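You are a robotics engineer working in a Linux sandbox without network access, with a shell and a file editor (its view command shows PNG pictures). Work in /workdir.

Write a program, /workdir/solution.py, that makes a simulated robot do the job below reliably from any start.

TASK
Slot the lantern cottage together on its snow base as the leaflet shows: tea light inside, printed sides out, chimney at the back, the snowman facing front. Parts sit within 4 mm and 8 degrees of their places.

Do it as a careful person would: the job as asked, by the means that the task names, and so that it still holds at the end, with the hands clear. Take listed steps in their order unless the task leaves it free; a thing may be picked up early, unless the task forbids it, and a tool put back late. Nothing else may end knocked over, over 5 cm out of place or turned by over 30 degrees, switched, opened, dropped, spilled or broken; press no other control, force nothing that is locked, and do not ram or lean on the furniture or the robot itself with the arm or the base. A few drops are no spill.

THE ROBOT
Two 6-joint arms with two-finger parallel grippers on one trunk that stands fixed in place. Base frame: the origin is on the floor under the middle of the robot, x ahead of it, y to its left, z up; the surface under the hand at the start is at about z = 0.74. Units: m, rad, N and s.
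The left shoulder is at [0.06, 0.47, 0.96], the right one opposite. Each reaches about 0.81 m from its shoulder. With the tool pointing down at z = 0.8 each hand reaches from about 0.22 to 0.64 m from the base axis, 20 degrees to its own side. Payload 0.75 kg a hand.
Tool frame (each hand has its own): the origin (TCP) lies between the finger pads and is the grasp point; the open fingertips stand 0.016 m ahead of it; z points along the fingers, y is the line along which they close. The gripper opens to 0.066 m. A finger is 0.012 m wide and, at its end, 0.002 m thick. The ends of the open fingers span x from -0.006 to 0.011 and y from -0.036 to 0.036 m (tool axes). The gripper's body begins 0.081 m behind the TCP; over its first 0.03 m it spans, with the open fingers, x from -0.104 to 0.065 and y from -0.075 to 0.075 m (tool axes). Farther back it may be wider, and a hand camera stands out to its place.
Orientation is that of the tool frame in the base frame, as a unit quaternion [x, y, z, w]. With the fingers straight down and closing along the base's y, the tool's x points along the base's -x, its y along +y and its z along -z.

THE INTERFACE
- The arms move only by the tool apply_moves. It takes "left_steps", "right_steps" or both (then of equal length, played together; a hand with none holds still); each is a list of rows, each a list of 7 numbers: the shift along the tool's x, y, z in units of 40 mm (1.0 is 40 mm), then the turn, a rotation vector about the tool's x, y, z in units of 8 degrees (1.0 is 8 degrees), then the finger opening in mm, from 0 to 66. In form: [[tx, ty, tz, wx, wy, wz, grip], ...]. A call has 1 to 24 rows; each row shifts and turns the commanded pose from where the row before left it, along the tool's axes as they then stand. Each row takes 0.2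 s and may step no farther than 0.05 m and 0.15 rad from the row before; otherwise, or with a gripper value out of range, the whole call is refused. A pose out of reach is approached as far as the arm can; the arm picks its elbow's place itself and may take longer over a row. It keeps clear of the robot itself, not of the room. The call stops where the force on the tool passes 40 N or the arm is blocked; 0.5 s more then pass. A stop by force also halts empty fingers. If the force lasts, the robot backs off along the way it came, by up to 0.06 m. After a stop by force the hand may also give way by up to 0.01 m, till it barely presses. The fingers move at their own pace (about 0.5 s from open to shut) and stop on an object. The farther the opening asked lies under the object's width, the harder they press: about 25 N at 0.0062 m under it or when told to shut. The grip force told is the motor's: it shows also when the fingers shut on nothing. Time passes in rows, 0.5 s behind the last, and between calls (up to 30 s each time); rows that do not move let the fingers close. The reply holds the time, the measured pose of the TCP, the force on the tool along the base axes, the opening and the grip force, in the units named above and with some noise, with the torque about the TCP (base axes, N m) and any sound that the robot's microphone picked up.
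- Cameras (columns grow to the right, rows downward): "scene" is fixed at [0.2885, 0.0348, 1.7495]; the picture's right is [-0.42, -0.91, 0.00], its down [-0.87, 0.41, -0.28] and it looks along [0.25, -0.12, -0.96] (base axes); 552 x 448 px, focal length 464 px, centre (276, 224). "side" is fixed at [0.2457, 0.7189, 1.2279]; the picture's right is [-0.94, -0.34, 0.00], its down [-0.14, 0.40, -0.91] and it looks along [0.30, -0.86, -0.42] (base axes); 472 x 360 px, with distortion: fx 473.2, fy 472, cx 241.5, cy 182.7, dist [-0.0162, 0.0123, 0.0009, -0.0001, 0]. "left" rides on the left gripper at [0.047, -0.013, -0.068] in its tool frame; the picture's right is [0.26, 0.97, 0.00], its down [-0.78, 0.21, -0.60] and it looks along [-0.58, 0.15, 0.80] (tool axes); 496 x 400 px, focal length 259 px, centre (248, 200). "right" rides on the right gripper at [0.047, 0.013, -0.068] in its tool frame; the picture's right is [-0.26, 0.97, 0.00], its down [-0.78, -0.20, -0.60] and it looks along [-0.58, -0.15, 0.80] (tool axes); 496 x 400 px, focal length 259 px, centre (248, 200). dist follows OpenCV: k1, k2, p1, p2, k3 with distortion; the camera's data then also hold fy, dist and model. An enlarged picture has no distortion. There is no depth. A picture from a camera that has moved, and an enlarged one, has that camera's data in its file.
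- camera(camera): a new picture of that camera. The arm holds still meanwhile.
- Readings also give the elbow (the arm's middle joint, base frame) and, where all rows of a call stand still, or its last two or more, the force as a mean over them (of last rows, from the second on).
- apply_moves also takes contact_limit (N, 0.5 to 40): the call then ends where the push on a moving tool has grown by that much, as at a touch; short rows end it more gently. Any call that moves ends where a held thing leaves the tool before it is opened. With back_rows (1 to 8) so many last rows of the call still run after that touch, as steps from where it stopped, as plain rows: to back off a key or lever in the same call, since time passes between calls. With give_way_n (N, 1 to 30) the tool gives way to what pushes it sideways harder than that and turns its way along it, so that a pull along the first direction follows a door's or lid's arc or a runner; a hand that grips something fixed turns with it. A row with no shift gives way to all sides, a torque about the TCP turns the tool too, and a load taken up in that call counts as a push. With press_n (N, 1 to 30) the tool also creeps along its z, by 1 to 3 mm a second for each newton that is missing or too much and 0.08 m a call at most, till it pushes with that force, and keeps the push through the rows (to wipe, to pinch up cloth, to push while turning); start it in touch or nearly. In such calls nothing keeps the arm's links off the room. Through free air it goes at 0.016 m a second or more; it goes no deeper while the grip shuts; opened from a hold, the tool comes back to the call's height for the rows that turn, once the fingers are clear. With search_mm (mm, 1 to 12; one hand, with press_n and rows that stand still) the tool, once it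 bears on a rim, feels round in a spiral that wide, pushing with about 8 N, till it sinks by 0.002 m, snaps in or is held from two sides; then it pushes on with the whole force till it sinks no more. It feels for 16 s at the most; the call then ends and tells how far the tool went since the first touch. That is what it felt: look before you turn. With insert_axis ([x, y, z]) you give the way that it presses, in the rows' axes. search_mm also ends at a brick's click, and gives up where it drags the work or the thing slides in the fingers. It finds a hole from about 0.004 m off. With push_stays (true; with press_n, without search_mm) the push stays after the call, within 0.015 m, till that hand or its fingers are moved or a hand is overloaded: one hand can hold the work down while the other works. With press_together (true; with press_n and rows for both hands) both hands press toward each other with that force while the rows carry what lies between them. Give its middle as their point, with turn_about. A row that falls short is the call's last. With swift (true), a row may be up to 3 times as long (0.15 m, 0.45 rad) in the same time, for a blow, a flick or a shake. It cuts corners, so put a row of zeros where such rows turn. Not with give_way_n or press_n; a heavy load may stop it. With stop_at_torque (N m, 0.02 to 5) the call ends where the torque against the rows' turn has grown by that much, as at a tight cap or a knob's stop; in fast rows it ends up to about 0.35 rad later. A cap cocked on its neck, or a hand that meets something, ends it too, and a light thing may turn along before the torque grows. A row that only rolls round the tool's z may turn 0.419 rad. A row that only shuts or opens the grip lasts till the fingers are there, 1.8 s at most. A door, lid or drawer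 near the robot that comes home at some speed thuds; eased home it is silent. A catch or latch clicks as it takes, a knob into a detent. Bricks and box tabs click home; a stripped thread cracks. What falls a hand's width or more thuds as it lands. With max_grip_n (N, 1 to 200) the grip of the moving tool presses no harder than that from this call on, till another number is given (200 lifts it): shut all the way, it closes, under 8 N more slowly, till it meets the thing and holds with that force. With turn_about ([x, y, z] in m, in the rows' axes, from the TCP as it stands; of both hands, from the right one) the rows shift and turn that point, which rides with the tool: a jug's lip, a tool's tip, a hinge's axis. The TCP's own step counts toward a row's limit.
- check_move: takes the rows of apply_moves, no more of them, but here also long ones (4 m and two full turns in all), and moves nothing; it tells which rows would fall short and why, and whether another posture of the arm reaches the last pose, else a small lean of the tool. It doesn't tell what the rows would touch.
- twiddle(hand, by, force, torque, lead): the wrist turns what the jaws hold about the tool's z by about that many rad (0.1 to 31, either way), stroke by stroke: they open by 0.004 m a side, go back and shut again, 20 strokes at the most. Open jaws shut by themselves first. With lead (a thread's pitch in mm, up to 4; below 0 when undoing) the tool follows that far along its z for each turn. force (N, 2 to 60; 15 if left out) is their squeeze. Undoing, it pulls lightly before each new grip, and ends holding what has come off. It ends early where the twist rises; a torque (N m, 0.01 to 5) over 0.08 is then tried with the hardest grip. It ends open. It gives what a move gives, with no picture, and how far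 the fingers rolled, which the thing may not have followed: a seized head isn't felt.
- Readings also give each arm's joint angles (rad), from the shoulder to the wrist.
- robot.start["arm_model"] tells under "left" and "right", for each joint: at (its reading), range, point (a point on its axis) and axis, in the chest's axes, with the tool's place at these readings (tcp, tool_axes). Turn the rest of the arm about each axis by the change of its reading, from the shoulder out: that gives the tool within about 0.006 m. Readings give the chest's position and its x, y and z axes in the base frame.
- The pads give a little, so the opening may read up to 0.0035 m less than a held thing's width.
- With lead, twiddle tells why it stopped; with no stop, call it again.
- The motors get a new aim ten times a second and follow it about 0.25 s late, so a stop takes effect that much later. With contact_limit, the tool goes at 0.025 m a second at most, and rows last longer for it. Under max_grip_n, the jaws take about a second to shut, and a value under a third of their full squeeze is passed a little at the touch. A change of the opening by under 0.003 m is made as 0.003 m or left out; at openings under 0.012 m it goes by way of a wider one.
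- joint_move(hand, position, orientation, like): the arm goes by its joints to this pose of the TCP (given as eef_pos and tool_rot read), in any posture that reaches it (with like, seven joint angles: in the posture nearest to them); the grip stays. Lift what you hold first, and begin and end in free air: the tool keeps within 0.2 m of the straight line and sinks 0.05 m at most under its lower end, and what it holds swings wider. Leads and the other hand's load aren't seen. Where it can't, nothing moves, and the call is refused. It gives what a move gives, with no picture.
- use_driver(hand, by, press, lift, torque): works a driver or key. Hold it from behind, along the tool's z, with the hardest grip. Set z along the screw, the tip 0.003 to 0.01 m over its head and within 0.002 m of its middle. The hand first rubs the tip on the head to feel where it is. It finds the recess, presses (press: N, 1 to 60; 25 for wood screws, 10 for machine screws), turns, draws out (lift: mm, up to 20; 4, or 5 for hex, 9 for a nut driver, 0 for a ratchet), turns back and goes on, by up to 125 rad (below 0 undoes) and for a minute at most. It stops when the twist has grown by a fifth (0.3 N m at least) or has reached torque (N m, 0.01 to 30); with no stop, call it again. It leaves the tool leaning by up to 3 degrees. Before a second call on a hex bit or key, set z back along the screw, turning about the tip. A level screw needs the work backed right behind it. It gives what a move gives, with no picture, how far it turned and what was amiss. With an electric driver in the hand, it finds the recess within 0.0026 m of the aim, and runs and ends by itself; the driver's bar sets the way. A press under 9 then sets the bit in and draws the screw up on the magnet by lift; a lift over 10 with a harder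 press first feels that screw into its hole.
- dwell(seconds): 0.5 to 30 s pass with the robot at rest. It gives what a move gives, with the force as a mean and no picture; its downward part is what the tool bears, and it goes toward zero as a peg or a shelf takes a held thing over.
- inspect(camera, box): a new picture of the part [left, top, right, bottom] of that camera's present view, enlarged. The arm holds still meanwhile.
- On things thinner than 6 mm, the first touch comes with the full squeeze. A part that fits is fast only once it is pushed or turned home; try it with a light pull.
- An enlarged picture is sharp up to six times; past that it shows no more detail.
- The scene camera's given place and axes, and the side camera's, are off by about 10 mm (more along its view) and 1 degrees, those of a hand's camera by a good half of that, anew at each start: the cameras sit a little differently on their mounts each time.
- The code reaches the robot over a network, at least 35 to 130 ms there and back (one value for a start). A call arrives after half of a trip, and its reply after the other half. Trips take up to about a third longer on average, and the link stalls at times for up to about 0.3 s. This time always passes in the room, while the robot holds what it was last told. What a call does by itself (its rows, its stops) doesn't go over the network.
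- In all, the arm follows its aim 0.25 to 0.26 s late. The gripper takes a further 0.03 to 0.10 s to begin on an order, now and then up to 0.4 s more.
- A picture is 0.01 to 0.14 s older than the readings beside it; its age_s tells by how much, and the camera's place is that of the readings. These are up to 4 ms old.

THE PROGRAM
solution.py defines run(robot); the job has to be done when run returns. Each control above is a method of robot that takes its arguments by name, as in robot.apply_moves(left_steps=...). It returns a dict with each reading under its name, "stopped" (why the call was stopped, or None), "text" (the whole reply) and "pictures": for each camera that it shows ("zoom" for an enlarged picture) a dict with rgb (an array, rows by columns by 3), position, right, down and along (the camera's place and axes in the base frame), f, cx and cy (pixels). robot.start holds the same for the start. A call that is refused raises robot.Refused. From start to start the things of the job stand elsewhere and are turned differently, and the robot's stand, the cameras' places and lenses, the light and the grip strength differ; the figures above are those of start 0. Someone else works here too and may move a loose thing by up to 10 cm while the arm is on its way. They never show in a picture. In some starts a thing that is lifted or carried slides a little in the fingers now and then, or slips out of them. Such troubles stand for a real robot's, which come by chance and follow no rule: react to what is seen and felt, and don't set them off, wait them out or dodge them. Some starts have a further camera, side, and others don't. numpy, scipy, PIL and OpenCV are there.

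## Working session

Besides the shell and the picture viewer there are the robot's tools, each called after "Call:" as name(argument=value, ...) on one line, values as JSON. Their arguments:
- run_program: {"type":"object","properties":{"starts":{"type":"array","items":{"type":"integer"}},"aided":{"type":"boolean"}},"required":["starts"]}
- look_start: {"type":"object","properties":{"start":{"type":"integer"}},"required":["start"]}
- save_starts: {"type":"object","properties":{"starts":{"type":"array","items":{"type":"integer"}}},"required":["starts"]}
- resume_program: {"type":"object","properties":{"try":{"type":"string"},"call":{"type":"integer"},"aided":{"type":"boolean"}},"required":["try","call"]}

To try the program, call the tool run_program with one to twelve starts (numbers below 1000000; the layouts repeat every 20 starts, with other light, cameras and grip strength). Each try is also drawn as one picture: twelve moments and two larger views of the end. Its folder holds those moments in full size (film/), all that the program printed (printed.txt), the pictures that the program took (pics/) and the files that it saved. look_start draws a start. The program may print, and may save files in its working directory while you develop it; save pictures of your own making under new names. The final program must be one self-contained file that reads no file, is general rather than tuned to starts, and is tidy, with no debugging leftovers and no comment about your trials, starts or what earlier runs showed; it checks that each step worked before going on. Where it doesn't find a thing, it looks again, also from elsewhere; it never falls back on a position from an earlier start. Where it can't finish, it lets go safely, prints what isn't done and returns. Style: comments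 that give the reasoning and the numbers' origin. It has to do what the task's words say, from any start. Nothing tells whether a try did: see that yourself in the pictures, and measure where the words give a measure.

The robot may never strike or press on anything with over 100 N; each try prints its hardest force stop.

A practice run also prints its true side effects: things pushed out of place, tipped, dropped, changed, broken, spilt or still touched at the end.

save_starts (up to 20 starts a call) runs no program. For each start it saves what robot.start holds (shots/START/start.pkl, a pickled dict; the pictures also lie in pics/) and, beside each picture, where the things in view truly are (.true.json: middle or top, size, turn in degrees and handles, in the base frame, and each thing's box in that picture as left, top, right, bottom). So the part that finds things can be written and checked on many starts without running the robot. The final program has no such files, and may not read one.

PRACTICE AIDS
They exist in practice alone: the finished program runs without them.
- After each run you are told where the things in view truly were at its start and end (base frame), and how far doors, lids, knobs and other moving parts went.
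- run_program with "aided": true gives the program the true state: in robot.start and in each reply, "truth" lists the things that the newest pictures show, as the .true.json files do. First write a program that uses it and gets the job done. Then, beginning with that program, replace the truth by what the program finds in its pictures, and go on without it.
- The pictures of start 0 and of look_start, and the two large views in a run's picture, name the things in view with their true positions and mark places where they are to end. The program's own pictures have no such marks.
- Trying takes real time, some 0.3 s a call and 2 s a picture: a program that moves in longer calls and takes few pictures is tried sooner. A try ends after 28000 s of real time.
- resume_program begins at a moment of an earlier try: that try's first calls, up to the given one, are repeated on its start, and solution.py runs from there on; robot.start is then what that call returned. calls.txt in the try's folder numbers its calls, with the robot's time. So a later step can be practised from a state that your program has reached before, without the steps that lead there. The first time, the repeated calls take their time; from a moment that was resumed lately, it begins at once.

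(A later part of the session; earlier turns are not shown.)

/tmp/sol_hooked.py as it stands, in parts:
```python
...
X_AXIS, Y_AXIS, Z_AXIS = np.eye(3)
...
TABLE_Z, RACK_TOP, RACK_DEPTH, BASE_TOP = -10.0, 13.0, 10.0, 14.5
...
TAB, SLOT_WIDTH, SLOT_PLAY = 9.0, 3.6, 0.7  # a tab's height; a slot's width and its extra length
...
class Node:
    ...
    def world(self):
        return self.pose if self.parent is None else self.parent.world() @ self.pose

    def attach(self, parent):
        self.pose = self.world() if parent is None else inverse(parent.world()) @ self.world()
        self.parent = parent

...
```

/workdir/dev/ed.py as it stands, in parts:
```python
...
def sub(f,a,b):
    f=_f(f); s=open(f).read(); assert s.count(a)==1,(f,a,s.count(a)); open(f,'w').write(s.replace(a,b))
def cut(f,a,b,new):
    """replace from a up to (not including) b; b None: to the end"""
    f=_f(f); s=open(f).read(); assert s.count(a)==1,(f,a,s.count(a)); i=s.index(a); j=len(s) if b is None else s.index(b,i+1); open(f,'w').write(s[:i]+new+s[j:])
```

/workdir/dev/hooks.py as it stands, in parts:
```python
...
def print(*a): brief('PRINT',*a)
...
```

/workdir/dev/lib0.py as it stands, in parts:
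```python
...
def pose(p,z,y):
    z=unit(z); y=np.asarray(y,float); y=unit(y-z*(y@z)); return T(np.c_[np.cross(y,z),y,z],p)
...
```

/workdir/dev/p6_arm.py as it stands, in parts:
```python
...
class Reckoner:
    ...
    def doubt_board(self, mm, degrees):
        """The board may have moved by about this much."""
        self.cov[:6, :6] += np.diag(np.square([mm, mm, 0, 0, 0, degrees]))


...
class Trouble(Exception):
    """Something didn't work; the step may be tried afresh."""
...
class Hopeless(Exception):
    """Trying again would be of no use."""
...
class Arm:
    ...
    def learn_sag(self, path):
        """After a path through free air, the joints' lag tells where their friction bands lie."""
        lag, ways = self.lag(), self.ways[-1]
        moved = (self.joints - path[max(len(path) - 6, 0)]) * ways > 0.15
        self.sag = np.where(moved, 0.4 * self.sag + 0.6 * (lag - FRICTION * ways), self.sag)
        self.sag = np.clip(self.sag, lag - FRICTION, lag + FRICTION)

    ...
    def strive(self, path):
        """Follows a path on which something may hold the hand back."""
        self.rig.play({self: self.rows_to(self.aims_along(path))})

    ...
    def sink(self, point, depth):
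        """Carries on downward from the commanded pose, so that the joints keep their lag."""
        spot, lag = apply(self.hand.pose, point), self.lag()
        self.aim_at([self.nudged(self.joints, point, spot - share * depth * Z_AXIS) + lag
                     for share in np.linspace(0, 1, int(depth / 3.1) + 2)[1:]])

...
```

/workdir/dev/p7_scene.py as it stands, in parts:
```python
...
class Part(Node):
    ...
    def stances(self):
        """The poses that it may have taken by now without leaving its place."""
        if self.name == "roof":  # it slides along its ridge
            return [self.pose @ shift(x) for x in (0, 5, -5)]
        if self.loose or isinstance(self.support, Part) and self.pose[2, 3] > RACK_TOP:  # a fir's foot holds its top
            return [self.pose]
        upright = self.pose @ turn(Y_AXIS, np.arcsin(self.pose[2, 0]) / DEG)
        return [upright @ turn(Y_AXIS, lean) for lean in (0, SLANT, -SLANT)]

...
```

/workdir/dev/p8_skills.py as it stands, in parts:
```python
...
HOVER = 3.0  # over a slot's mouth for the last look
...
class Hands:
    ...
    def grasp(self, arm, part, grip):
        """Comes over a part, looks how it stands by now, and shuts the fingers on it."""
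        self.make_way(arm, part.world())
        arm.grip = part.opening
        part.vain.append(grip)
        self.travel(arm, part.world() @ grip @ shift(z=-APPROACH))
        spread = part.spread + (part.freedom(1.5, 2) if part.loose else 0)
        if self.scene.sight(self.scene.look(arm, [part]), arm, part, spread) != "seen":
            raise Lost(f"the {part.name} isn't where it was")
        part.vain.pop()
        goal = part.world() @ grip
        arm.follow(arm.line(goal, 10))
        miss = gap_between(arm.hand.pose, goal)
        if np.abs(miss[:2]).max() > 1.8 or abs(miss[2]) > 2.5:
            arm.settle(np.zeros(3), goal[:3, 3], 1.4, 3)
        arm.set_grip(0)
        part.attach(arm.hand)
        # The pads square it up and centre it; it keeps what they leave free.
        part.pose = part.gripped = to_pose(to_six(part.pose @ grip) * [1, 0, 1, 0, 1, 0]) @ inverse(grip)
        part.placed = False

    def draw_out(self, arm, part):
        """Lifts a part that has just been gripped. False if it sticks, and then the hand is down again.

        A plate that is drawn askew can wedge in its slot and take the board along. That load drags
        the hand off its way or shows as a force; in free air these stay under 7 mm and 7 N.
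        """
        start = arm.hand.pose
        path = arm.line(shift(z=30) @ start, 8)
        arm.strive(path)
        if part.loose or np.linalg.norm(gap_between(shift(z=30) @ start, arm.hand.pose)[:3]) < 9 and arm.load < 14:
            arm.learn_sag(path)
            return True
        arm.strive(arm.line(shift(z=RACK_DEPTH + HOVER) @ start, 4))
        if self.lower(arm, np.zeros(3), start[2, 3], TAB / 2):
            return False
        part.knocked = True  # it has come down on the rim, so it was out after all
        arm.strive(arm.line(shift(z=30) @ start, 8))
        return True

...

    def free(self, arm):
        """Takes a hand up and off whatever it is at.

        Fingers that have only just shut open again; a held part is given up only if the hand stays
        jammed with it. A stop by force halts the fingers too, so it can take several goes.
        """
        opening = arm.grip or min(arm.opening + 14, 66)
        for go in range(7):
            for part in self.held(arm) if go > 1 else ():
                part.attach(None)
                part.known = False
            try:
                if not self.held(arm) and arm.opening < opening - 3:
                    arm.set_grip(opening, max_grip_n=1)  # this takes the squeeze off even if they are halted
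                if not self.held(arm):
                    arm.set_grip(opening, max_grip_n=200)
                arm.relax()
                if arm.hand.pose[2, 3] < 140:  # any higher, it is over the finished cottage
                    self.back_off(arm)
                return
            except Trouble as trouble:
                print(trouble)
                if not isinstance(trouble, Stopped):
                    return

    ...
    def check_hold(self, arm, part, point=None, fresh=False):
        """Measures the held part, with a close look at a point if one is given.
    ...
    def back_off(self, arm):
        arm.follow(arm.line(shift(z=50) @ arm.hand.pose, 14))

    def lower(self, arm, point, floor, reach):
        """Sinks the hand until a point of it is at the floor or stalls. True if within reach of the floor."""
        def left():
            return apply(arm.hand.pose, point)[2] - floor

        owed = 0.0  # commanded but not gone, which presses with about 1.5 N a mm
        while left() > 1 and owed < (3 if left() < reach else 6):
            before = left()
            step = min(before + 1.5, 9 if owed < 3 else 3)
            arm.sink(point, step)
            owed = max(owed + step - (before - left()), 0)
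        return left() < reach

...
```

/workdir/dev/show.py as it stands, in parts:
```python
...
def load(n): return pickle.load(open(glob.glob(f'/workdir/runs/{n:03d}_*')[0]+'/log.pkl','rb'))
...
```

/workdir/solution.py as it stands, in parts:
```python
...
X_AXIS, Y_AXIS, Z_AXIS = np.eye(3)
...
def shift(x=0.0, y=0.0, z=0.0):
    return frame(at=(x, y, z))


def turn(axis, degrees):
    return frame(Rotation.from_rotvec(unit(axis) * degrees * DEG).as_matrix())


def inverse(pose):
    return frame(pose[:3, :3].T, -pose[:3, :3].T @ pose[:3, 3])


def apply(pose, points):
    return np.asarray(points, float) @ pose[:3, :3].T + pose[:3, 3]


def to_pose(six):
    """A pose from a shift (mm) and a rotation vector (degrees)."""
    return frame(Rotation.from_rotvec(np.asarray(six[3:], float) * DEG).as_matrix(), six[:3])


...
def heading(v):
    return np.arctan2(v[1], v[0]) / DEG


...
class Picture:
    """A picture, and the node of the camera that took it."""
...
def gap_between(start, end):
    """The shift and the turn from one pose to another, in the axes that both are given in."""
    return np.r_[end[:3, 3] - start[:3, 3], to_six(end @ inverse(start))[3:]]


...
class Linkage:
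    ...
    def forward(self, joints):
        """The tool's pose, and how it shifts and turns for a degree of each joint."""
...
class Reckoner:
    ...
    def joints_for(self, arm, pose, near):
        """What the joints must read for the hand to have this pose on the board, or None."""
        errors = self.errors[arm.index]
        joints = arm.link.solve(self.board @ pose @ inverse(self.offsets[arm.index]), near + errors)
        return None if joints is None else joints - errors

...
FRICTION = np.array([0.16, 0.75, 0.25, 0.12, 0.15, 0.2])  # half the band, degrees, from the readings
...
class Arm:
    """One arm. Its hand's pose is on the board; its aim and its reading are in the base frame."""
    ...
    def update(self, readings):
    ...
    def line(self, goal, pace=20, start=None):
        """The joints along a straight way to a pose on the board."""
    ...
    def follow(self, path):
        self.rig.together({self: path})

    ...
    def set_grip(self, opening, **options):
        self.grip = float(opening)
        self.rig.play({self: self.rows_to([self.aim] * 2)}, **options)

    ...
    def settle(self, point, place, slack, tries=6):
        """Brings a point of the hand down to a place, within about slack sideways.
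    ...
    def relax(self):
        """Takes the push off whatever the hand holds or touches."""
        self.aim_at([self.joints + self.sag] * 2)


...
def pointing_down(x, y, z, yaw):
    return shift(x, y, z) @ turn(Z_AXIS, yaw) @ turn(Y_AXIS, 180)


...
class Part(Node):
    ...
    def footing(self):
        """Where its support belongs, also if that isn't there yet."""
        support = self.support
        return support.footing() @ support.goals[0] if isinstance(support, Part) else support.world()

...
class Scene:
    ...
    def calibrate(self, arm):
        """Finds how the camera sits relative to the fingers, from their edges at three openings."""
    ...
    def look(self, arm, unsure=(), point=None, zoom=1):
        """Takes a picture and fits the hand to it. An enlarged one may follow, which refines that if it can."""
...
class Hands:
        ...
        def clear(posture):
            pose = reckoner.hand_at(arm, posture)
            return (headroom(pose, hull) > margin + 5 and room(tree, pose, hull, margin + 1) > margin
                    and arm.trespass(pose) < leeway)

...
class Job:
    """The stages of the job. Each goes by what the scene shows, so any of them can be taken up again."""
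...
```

View /tmp/a.png

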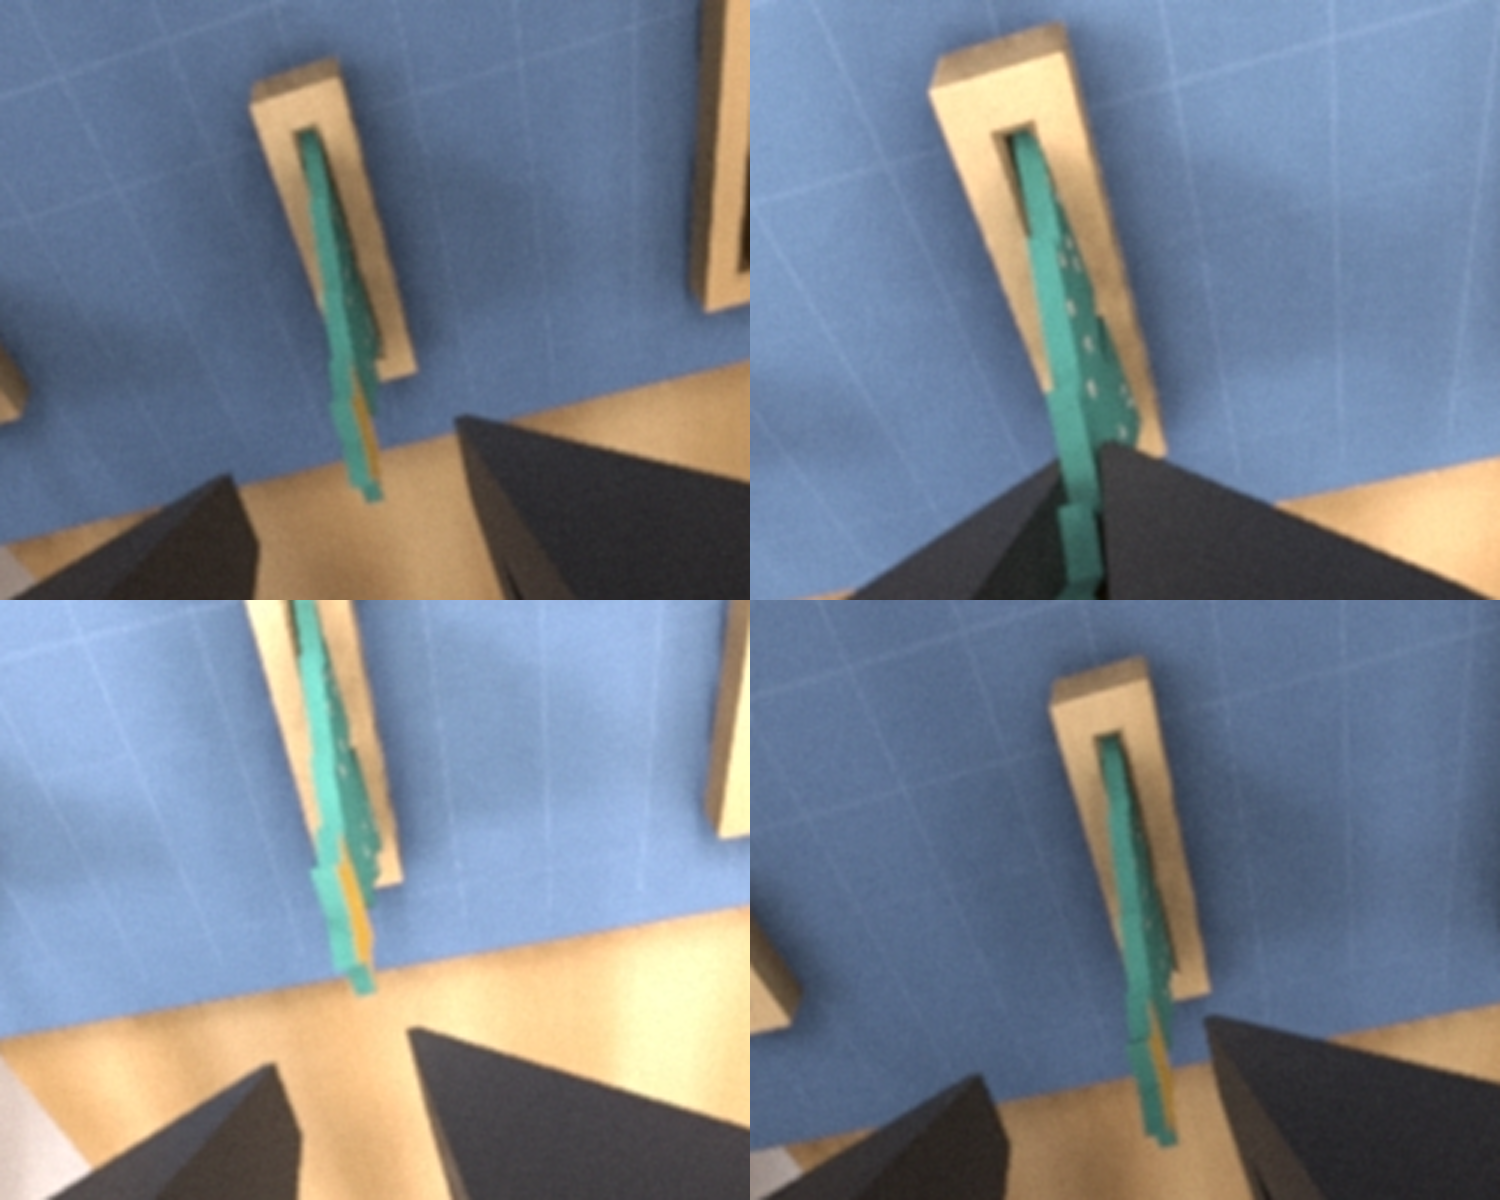

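```bash
cd /workdir && cat > dev/probe_base.py <<'EOF'

# ===== probe =====
import pickle,json,glob
np.set_printoptions(precision=1,suppress=True,linewidth=200)
def shot(n):
    f=glob.glob(f'/workdir/runs/064_start2007/pics/{n:03d}_*.png')[0]; d=json.load(open(f[:-4]+'.json')); d['rgb']=cv2.imread(f)[...,::-1].copy(); return d
def setup(robot,grip):
    now=robot.start
    robot.start=pickle.load(open('/workdir/shots/2007/start.pkl','rb'))
    job=Job(robot); rig,sc=job.rig,job.scene; a=rig.right; job.surveyed=True; rig.home=shift(520,-140,750)
    it=iter([13,15,17])
    def sg(o):
        for s_,t in zip((1,-1),a.tips): t.pose=shift(y=s_*(o-0.1)/2)
    a.set_grip=sg; sc.snap=lambda a,*x: Picture(shot(next(it)),a.camera); sc.calibrate(a); del a.set_grip, sc.snap
    rig.reckoner.board=to_pose(np.array([432.2,-187.9,762,2.2,.6,-1.4])); rig.reckoner.cov*=0.05
    old=Arm.update
    def upd(s,r): old(s,r); s.force=np.array(r[s.side+'_contact_force'])
    Arm.update=upd
    for b in rig.arms: b.update(now); b.aim=b.link.forward(b.joints+b.sag)[0]
    a.grip=float(grip)
    up=rig.reckoner.joints_for(a,shift(z=10)@a.hand.pose,a.joints)
    a.aim=a.link.forward(a.joints+a.sag+FRICTION*np.sign(a.joints-up))[0]
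    for n,p in sc.parts.items():
        if n not in('short fir top','snowman','fence'): p.pose=p.footing()@p.goals[0]; p.known=p.placed=True
    cam=robot.camera
    class W:
        def __getattr__(s,n): return getattr(robot,n)
        def camera(s,**k):
            r=cam(**k); TR.clear(); TR.update({t['name']:t for t in r.get('truth') or []}); return r
    sc.robot=W()
    return job,a
TR={}
def tell(job,a,tag,name='short fir top'):
    P=job.parts[name]
    try: job.scene.look(a,[P])
    except Trouble as e: print(e)
    t,s=TR.get(name),TR.get('blue project board') or TR.get('snowman')
    print(tag,'hand',(inverse(P.rack)@a.hand.pose)[:3,3],'yaw %.1f'%heading(a.hand.pose[:3,1]),'F',a.force,'op %.1f'%a.opening,'plate',t and (np.array(t['centre'])*1000,t['yaw'],t['tilt']),'ref',s and (np.array(s['centre'])*1000,s['yaw']))
def goto(job,a,x,name='short fir top',slack=.5):
    P=job.parts[name]; h=(inverse(P.rack)@a.hand.pose)[:3,3]
    a.settle(np.zeros(3),apply(P.rack,[x,H[1],H[2]]),slack,5)
H=[0,3.3,62]
def grip(a,*x,**k):
    try: a.set_grip(*x,**k)
    except Stopped as e: print('   STOP')
EOF
cat > dev/probe.py <<'EOF'
def run(robot):
    job,a=setup(robot,0); tell(job,a,'gripped')
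    grip(a,25); a.relax(); tell(job,a,'open')
    for x in (0,-1.5,-3,-4.5):
        goto(job,a,x); tell(job,a,f'at {x}'); grip(a,0); tell(job,a,'  shut'); grip(a,25); a.relax(); tell(job,a,'  open')
        if abs(TR['short fir top']['yaw']-(TR.get('blue project board') or TR.get('snowman'))['yaw'])<1.5: break
EOF
cat dev/p[1-9]_*.py dev/probe_base.py dev/probe.py > solution.py; python3 -c "import solution"
```

```text
(no output)
```

Call:
resume_program(try="064_start2007", call=346, aided=true)

```text
start 2007: the program ran to its end; ended at 619 s after 13 calls; force stops 0; side effects: none; picture: runs/067_start2007/film.png
truly, at the start (base frame, m): back gable middle [0.6, 0.145, 0.807], turned -90.0 degrees; door gable middle [0.6, 0.04, 0.807], turned -90.0 degrees; side wall middle [0.52, 0.145, 0.788], turned -90.0 degrees; side wall middle [0.52, 0.05, 0.788], turned -90.0 degrees; tall fir foot middle [0.6, -0.325, 0.786], turned -90.0 degrees; tall fir top middle [0.6, -0.42, 0.801], turned -90.0 degrees; short fir foot middle [0.52, -0.325, 0.78], turned -90.0 degrees; short fir top middle [0.52, -0.42, 0.791], turned -90.0 degrees; picket fence middle [0.43, -0.33, 0.774], turned -90.0 degrees; snowman middle [0.43, -0.42, 0.783], turned -90.0 degrees; battery tea light middle [0.415, 0.025, 0.767], turned 90.0 degrees; snowy roof middle [0.353, 0.12, 0.775], turned 2.0 degrees; chimney middle [0.395, -0.21, 0.768], turned -90.0 degrees; snow base middle [0.52, -0.14, 0.759], turned -90.0 degrees; blue project board middle [0.5, -0.14, 0.751], turned -90.0 degrees
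truly, at the end (base frame, m): door gable middle [0.427, -0.195, 0.809], turned -90.0 degrees; side wall middle [0.459, -0.155, 0.79], turned 180.0 degrees; tall fir foot middle [0.459, -0.107, 0.788], turned -90.0 degrees; tall fir top middle [0.459, -0.108, 0.812], turned 0.0 degrees; short fir foot middle [0.448, -0.284, 0.782], turned -91.0 degrees; short fir top middle [0.431, -0.475, 0.791], turned -91.0 degrees; picket fence middle [0.342, -0.385, 0.774], turned -90.0 degrees; snowman middle [0.341, -0.475, 0.783], turned -90.0 degrees; snowy roof middle [0.458, -0.196, 0.849], turned -91.0 degrees; chimney middle [0.482, -0.196, 0.885], turned 179.0 degrees; snow base middle [0.433, -0.195, 0.759], turned -90.0 degrees; blue project board middle [0.413, -0.195, 0.751], turned -90.0 degrees; folded red t-shirt middle [0.495, 0.555, 0.771], turned -89.0 degrees; folded red t-shirt middle [0.505, 0.559, 0.75], turned -91.0 degrees
gripped hand [ 3.1  3.3 62.1] yaw 1.2 F [1.2 0.5 6.1] op 2.3 plate (array([ 434., -475.,  791.]), -87.0, 0) ref (array([ 413., -195.,  751.]), -90.0)
open hand [ 1.9  1.6 61.3] yaw -1.3 F [ 2.1  0.2 -2.1] op 24.6 plate (array([ 431., -475.,  791.]), -90.0, 0) ref (array([ 413., -195.,  751.]), -90.0)
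at 0 hand [-0.7  3.2 62.3] yaw -3.7 F [-4.3 -1.   1.7] op 24.6 plate (array([ 431., -475.,  791.]), -90.0, 0) ref (array([ 413., -195.,  751.]), -90.0)
  shut hand [ 0.1  3.  61.8] yaw -3.0 F [-7.  -1.3  3.3] op 2.3 plate (array([ 431., -475.,  792.]), -91.0, 0) ref (array([ 413., -195.,  751.]), -90.0)
  open hand [ 0.2  2.7 61.7] yaw -4.6 F [ 5.2  1.1 -1.2] op 25.4 plate (array([ 431., -475.,  791.]), -91.0, 0) ref (array([ 413., -195.,  751.]), -90.0)
```

```bash
cd /workdir && cat >> dev/probe_base.py <<'EOF'
def reaim(a):
    up=a.rig.reckoner.joints_for(a,shift(z=10)@a.hand.pose,a.joints)
    a.aim=a.link.forward(a.joints+a.sag+0.5*FRICTION*np.sign(a.joints-up))[0]
def trial(job,a,x,**k):
    P=job.parts['short fir top']
    goal=P.rack@shift(x,H[1],H[2])@turn(X_AXIS,-15)@pointing_down(0,0,0,-90 if a.hand.pose[0,1]>0 else 90)
    a.follow(a.line(goal@shift(z=-20),10)); job.scene.look(a,[P]); a.follow(a.line(goal,10)); job.scene.look(a,[P])
    if abs(gap_between(a.hand.pose,goal)[0])>.6: a.settle(np.zeros(3),goal[:3,3],.5,3); job.scene.look(a,[P])
    h=a.hand.pose.copy(); j=a.joints.copy(); t0=np.array(TR[P.name]['centre'])*1000,TR[P.name]['yaw']; b0=np.array(TR['snowman']['centre'])*1000
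    grip(a,0,**k); g=gap_between(h,a.hand.pose); f=a.force; job.scene.look(a,[P]); t1=np.array(TR[P.name]['centre'])*1000,TR[P.name]['yaw']; b1=np.array(TR['snowman']['centre'])*1000
    grip(a,25,**({'max_grip_n':200} if k else {})); job.scene.look(a,[P]); t2=np.array(TR[P.name]['centre'])*1000,TR[P.name]['yaw']
    print(f'{x:+.0f} at {(inverse(P.rack)@h)[0,3]:+.1f} yaw {heading(h[:3,1]):.1f} defl',g,'F',f,'plate',t0[1],t1[1],t2[1],(t1[0]-t0[0])[[0,2]],(t2[0]-t0[0])[[0,2]],'board',(b1-b0)[:2],k or '')
    return abs(t2[1]-TR['snowman']['yaw'])<2.5
EOF
cat > dev/probe.py <<'EOF'
def run(robot):
    job,a=setup(robot,0)
    grip(a,25); reaim(a); tell(job,a,'open'); print(a.hand.pose[:3,:3].round(2).tolist())
    for x in (0,1,-1,2,-2,2,-2,3,-3,3,-3,4,-4):
        if not trial(job,a,x): break
EOF
cat dev/p[1-9]_*.py dev/probe_base.py dev/probe.py > solution.py; python3 -c "
from solution import *
print((turn(X_AXIS,-15)@pointing_down(0,0,0,-90))[:3,:3].round(2))"
```

```text
[[-0.   1.   0. ]
 [ 1.   0.  -0.3]
 [-0.3 -0.  -1. ]]
```

Call:
resume_program(try="064_start2007", call=346, aided=true)

```text
start 2007: the program ran to its end; ended at 735 s after 143 calls; force stops 0; side effects: none; picture: runs/068_start2007/film.png
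truly, at the start (base frame, m): back gable middle [0.6, 0.145, 0.807], turned -90.0 degrees; door gable middle [0.6, 0.04, 0.807], turned -90.0 degrees; side wall middle [0.52, 0.145, 0.788], turned -90.0 degrees; side wall middle [0.52, 0.05, 0.788], turned -90.0 degrees; tall fir foot middle [0.6, -0.325, 0.786], turned -90.0 degrees; tall fir top middle [0.6, -0.42, 0.801], turned -90.0 degrees; short fir foot middle [0.52, -0.325, 0.78], turned -90.0 degrees; short fir top middle [0.52, -0.42, 0.791], turned -90.0 degrees; picket fence middle [0.43, -0.33, 0.774], turned -90.0 degrees; snowman middle [0.43, -0.42, 0.783], turned -90.0 degrees; battery tea light middle [0.415, 0.025, 0.767], turned 90.0 degrees; snowy roof middle [0.353, 0.12, 0.775], turned 2.0 degrees; chimney middle [0.395, -0.21, 0.768], turned -90.0 degrees; snow base middle [0.52, -0.14, 0.759], turned -90.0 degrees; blue project board middle [0.5, -0.14, 0.751], turned -90.0 degrees
truly, at the end (base frame, m): door gable middle [0.425, -0.195, 0.809], turned -91.0 degrees; side wall middle [0.457, -0.155, 0.79], turned 179.0 degrees; tall fir foot middle [0.457, -0.107, 0.788], turned -90.0 degrees; tall fir top middle [0.457, -0.108, 0.812], turned 0.0 degrees; short fir foot middle [0.445, -0.284, 0.782], turned -91.0 degrees; short fir top middle [0.428, -0.476, 0.792], turned -91.0 degrees; picket fence middle [0.339, -0.384, 0.774], turned -91.0 degrees; snowman middle [0.338, -0.474, 0.783], turned -91.0 degrees; snowy roof middle [0.456, -0.196, 0.849], turned -91.0 degrees; chimney middle [0.48, -0.196, 0.885], turned 179.0 degrees; snow base middle [0.431, -0.195, 0.759], turned -91.0 degrees; blue project board middle [0.411, -0.195, 0.751], turned -91.0 degrees; folded red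 t-shirt middle [0.495, 0.555, 0.771], turned -89.0 degrees; folded red t-shirt middle [0.505, 0.559, 0.75], turned -91.0 degrees
open hand [ 2.3  2.5 61.4] yaw -0.0 F [2.3 1.1 2.2] op 24.6 plate (array([ 434., -475.,  791.]), -87.0, 1) ref (array([ 413., -195.,  751.]), -90.0)
[[0.0, 1.0, 0.0], [0.97, -0.0, -0.26], [-0.26, 0.0, -0.97]]
+0 at -0.1 yaw -0.2 defl [ 1.3 -0.4 -0.3  0.1 -0.1  1.1] F [2.9 0.  6.6] plate -87.0 -87.0 -91.0 [-2.  0.] [-6.  1.] board [-2.  1.] 
+1 at +1.7 yaw 0.2 defl [-0.7  0.2 -0.8 -0.1  0.2 -0. ] F [-6.5 -0.7  2.7] plate -91.0 -91.0 -91.0 [1. 1.] [-3.  1.] board [0. 0.] 
-1 at -1.2 yaw -0.6 defl [ 0.5 -0.2  0.2 -0.1 -0.  -0.1] F [-5.  -1.4  0.3] plate -91.0 -91.0 -91.0 [2. 0.] [ 2. -1.] board [0. 0.] 
+2 at +2.2 yaw -0.2 defl [-0.4  0.1 -1.   0.   0.3  0.2] F [-4.8  0.2  3.7] plate -91.0 -91.0 -91.0 [2. 0.] [1. 0.] board [0. 0.] 
-2 at -2.5 yaw -0.1 defl [ 1.6  0.1 -0.1  0.  -0.4  0. ] F [-1.4  0.2  1.8] plate -91.0 -91.0 -91.0 [-1.  1.] [-1.  0.] board [0. 0.] 
+2 at +1.5 yaw -0.3 defl [ 0.1 -0.4 -0.1 -0.1 -0.   0.1] F [-1.1  0.8  4.7] plate -91.0 -91.0 -91.0 [2. 0.] [1. 0.] board [0. 0.] 
-2 at -2.0 yaw -0.3 defl [ 0.9 -0.8 -0.7 -0.1 -0.5  0.1] F [-0.2  0.5  0.6] plate -91.0 -91.0 -91.0 [-1.  1.] [2. 1.] board [0. 0.] 
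+3 at +3.0 yaw -0.1 defl [-0.2 -0.2 -0.3 -0.   0.   0. ] F [-4.1 -0.2  4.6] plate -91.0 -91.0 -91.0 [-1. -1.] [-2.  0.] board [0. 0.] 
-3 at -2.7 yaw 0.7 defl [ 1.8 -0.4  1.1 -0.1 -0.3 -0.2] F [-3.8 -0.4  0.7] plate -91.0 -90.0 -91.0 [-1.  1.] [0. 0.] board [0. 0.] 
+3 at +2.9 yaw -0.2 defl [-0.3 -0.1 -0.2 -0.   0.2  0.3] F [-8.5  0.2  3.7] plate -91.0 -91.0 -91.0 [1. 0.] [-1.  1.] board [0. 0.] 
-3 at -2.3 yaw -0.4 defl [ 1.4 -0.   0.2  0.  -0.3  0.1] F [-2.1 -0.6  0.3] plate -91.0 -91.0 -91.0 [-1.  1.] [-1.  0.] board [0. 0.] 
+4 at +3.9 yaw -0.1 defl [-1.3 -0.1 -0.2 -0.   0.4  0.2] F [-8.6 -1.3  5.6] plate -91.0 -91.0 -91.0 [2. 0.] [1. 1.] board [0. 0.] 
-4 at -4.6 yaw 0.0 defl [ 2.5  1.   0.8  0.1 -0.4 -0.1] F [-2.4 -0.4  1.2] plate -91.0 -91.0 -91.0 [-2.  1.] [-1.  0.] board [-1.  0.]
```

```bash
cd /workdir && cat $(ls -d runs/0[6-9]*_start2007 | tail -1)/printed.txt | cut -c1-200
```

```text
open hand [ 2.3  2.5 61.4] yaw -0.0 F [2.3 1.1 2.2] op 24.6 plate (array([ 434., -475.,  791.]), -87.0, 1) ref (array([ 413., -195.,  751.]), -90.0)
[[0.0, 1.0, 0.0], [0.97, -0.0, -0.26], [-0.26, 0.0, -0.97]]
+0 at -0.1 yaw -0.2 defl [ 1.3 -0.4 -0.3  0.1 -0.1  1.1] F [2.9 0.  6.6] plate -87.0 -87.0 -91.0 [-2.  0.] [-6.  1.] board [-2.  1.] 
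+1 at +1.7 yaw 0.2 defl [-0.7  0.2 -0.8 -0.1  0.2 -0. ] F [-6.5 -0.7  2.7] plate -91.0 -91.0 -91.0 [1. 1.] [-3.  1.] board [0. 0.] 
-1 at -1.2 yaw -0.6 defl [ 0.5 -0.2  0.2 -0.1 -0.  -0.1] F [-5.  -1.4  0.3] plate -91.0 -91.0 -91.0 [2. 0.] [ 2. -1.] board [0. 0.] 
+2 at +2.2 yaw -0.2 defl [-0.4  0.1 -1.   0.   0.3  0.2] F [-4.8  0.2  3.7] plate -91.0 -91.0 -91.0 [2. 0.] [1. 0.] board [0. 0.] 
-2 at -2.5 yaw -0.1 defl [ 1.6  0.1 -0.1  0.  -0.4  0. ] F [-1.4  0.2  1.8] plate -91.0 -91.0 -91.0 [-1.  1.] [-1.  0.] board [0. 0.] 
+2 at +1.5 yaw -0.3 defl [ 0.1 -0.4 -0.1 -0.1 -0.   0.1] F [-1.1  0.8  4.7] plate -91.0 -91.0 -91.0 [2. 0.] [1. 0.] board [0. 0.] 
-2 at -2.0 yaw -0.3 defl [ 0.9 -0.8 -0.7 -0.1 -0.5  0.1] F [-0.2  0.5  0.6] plate -91.0 -91.0 -91.0 [-1.  1.] [2. 1.] board [0. 0.] 
+3 at +3.0 yaw -0.1 defl [-0.2 -0.2 -0.3 -0.   0.   0. ] F [-4.1 -0.2  4.6] plate -91.0 -91.0 -91.0 [-1. -1.] [-2.  0.] board [0. 0.] 
-3 at -2.7 yaw 0.7 defl [ 1.8 -0.4  1.1 -0.1 -0.3 -0.2] F [-3.8 -0.4  0.7] plate -91.0 -90.0 -91.0 [-1.  1.] [0. 0.] board [0. 0.] 
+3 at +2.9 yaw -0.2 defl [-0.3 -0.1 -0.2 -0.   0.2  0.3] F [-8.5  0.2  3.7] plate -91.0 -91.0 -91.0 [1. 0.] [-1.  1.] board [0. 0.] 
-3 at -2.3 yaw -0.4 defl [ 1.4 -0.   0.2  0.  -0.3  0.1] F [-2.1 -0.6  0.3] plate -91.0 -91.0 -91.0 [-1.  1.] [-1.  0.] board [0. 0.] 
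+4 at +3.9 yaw -0.1 defl [-1.3 -0.1 -0.2 -0.   0.4  0.2] F [-8.6 -1.3  5.6] plate -91.0 -91.0 -91.0 [2. 0.] [1. 1.] board [0. 0.] 
-4 at -4.6 yaw 0.0 defl [ 2.5  1.   0.8  0.1 -0.4 -0.1] F [-2.4 -0.4  1.2] plate -91.0 -91.0 -91.0 [-2.  1.] [-1.  0.] board [-1.  0.] 
```

```bash
cd /workdir && cat dev/ed.py; sed -n 1,40p dev/p1_geom.py; grep -n "suppress\|contextlib" dev/p*.py
```

```text
import glob
def _f(f): return glob.glob('/workdir/dev/'+f+'*')[0] if not f.endswith('.py') else '/workdir/dev/'+f
def sub(f,a,b):
    f=_f(f); s=open(f).read(); assert s.count(a)==1,(f,a,s.count(a)); open(f,'w').write(s.replace(a,b))
def cut(f,a,b,new):
    """replace from a up to (not including) b; b None: to the end"""
    f=_f(f); s=open(f).read(); assert s.count(a)==1,(f,a,s.count(a)); i=s.index(a); j=len(s) if b is None else s.index(b,i+1); open(f,'w').write(s[:i]+new+s[j:])
"""Slots the lantern cottage together on its snow base.

The arms' readings are off by more than the slots' play, so the hands' cameras guide every step:
models of the board, the base and the parts are fitted to the edges in their pictures, which gives
the poses of hands and parts on the board to about half a millimetre. The left arm builds the house
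and the right one the garden, in the leaflet's order. Each part is looked at before it is gripped,
in the hand, and after it is let go; one that isn't where it should be is sought and put in again.
"""

import itertools

import cv2
import numpy as np
from scipy.spatial import cKDTree
from scipy.spatial.transform import Rotation

# ---------------------------------------------------------------------------------------------
# Poses. Lengths are in mm throughout; metres appear only where the robot is read.
# ---------------------------------------------------------------------------------------------

X_AXIS, Y_AXIS, Z_AXIS = np.eye(3)
DEG = np.pi / 180


def unit(v):
    v = np.asarray(v, float)
    return v / np.linalg.norm(v)


def frame(rot=np.eye(3), at=(0, 0, 0)):
    pose = np.eye(4)
    pose[:3, :3], pose[:3, 3] = rot, at
    return pose


def shift(x=0.0, y=0.0, z=0.0):
    return frame(at=(x, y, z))


def turn(axis, degrees):
dev/probe2007.py:4:np.set_printoptions(precision=1,suppress=True,linewidth=200)
dev/probe_base.py:4:np.set_printoptions(precision=1,suppress=True,linewidth=200)
```

```bash
cd /workdir && cat > /tmp/e.py <<'EOF'
exec(open('/workdir/dev/ed.py').read())
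sub('p1','import itertools\n','import itertools\nfrom contextlib import suppress\n')
sub('p8','''        arm.set_grip(0)
        part.attach(arm.hand)
''','''        # At the pads' first touch a plate can catch in its slot's side. It then twists the hand by a degree
        # or more, where a free one stays under half of that. Let go again, it may drop back into line.
        before = arm.hand.pose
        for again in range(4):
            if again:
                arm.set_grip(part.opening)
            arm.set_grip(0)
            if part.loose or abs(gap_between(before, arm.hand.pose)[5]) < 0.7:
                break
        part.attach(arm.hand)
''')
cut('p8','    def draw_out(self','    def free(self','''    def draw_out(self, arm, part, start):
        """Lifts a part that has just been gripped, and sees how it sits in the fingers. False if it seems to stick.

        A plate that is wedged in its slot takes the board along. That load drags the hand off its
        way or shows as a force (in free air these stay under 7 mm and 7 N), or the picture tells.
        """
        goal = shift(z=30) @ start
        path = arm.line(goal, 8)
        try:
            arm.strive(path)
            if not part.loose and (np.linalg.norm(gap_between(goal, arm.hand.pose)[:3]) > 9 or arm.load > 14):
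                return False
            arm.learn_sag(path)
            self.check_hold(arm, part, fresh=True)
        except Trouble as trouble:
            if part.loose or isinstance(trouble, Lost):
                raise
            return False
        return True

    def take(self, arm, part, grip):
        """Has a hand hold a part clear of its rack or of the board. If it sticks, it is lowered and given up."""
        if part.parent is not None:
            return self.check_hold(arm, part, fresh=True)
        if len(part.vain) > 9:
            raise Hopeless(f"the {part.name} can't be picked up")
        self.grasp(arm, part, grip)
        start, stood = arm.hand.pose, part.world()
        for _ in range(2):
            if self.draw_out(arm, part, start):
                return
            with suppress(Stopped):
                arm.strive(arm.line(shift(z=RACK_DEPTH + HOVER) @ start, 4))
            if self.lower(arm, np.zeros(3), start[2, 3], TAB / 2):
                part.attach(None)
                part.pose = stood
                part.vain.append(grip)
                self.rig.reckoner.doubt_board(8, 2)
                raise Trouble(f"the {part.name} sticks in its slot")
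            part.knocked = True  # it has come down on the rim, so it was out after all
        self.back_off(arm)
        self.check_hold(arm, part, fresh=True)

''')
sub('p8','''            arm.sink(point, step)
            owed =''','''            with suppress(Stopped):  # that is a stall like any other
                arm.sink(point, step)
            owed =''')
cut('p7','        if self.name == "roof":  # it slides','        upright =','''        if self.name == "roof":  # it slides along its ridge, and either end can stay hanging on a gable
            return [self.pose @ shift(x) for x in (0, 5, -5)] + [
                self.pose @ shift(-4 * end, 0, 4 * up) @ turn(Y_AXIS, 8 * end) for end in (1, -1) for up in (1, -1)]
        if isinstance(self.support, Part) and self.pose[2, 3] > RACK_TOP + 5 * self.loose:  # it goes with its support
            return [self.pose]
        if self.loose:
            return [self.pose]
''')
EOF
python3 /tmp/e.py; grep -n "def stances" -A14 dev/p7_scene.py
```

```text
107:    def stances(self):
108-        """The poses that it may have taken by now without leaving its place."""
109-        if self.name == "roof":  # it slides along its ridge, and either end can stay hanging on a gable
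110-            return [self.pose @ shift(x) for x in (0, 5, -5)] + [
111-                self.pose @ shift(-4 * end, 0, 4 * up) @ turn(Y_AXIS, 8 * end) for end in (1, -1) for up in (1, -1)]
112-        if isinstance(self.support, Part) and self.pose[2, 3] > RACK_TOP + 5 * self.loose:  # it goes with its support
113-            return [self.pose]
114-        if self.loose:
115-            return [self.pose]
116-        upright = self.pose @ turn(Y_AXIS, np.arcsin(self.pose[2, 0]) / DEG)
117-        return [upright @ turn(Y_AXIS, lean) for lean in (0, SLANT, -SLANT)]
118-
119-    def footing(self):
120-        """Where its support belongs, also if that isn't there yet."""
121-        support = self.support
```

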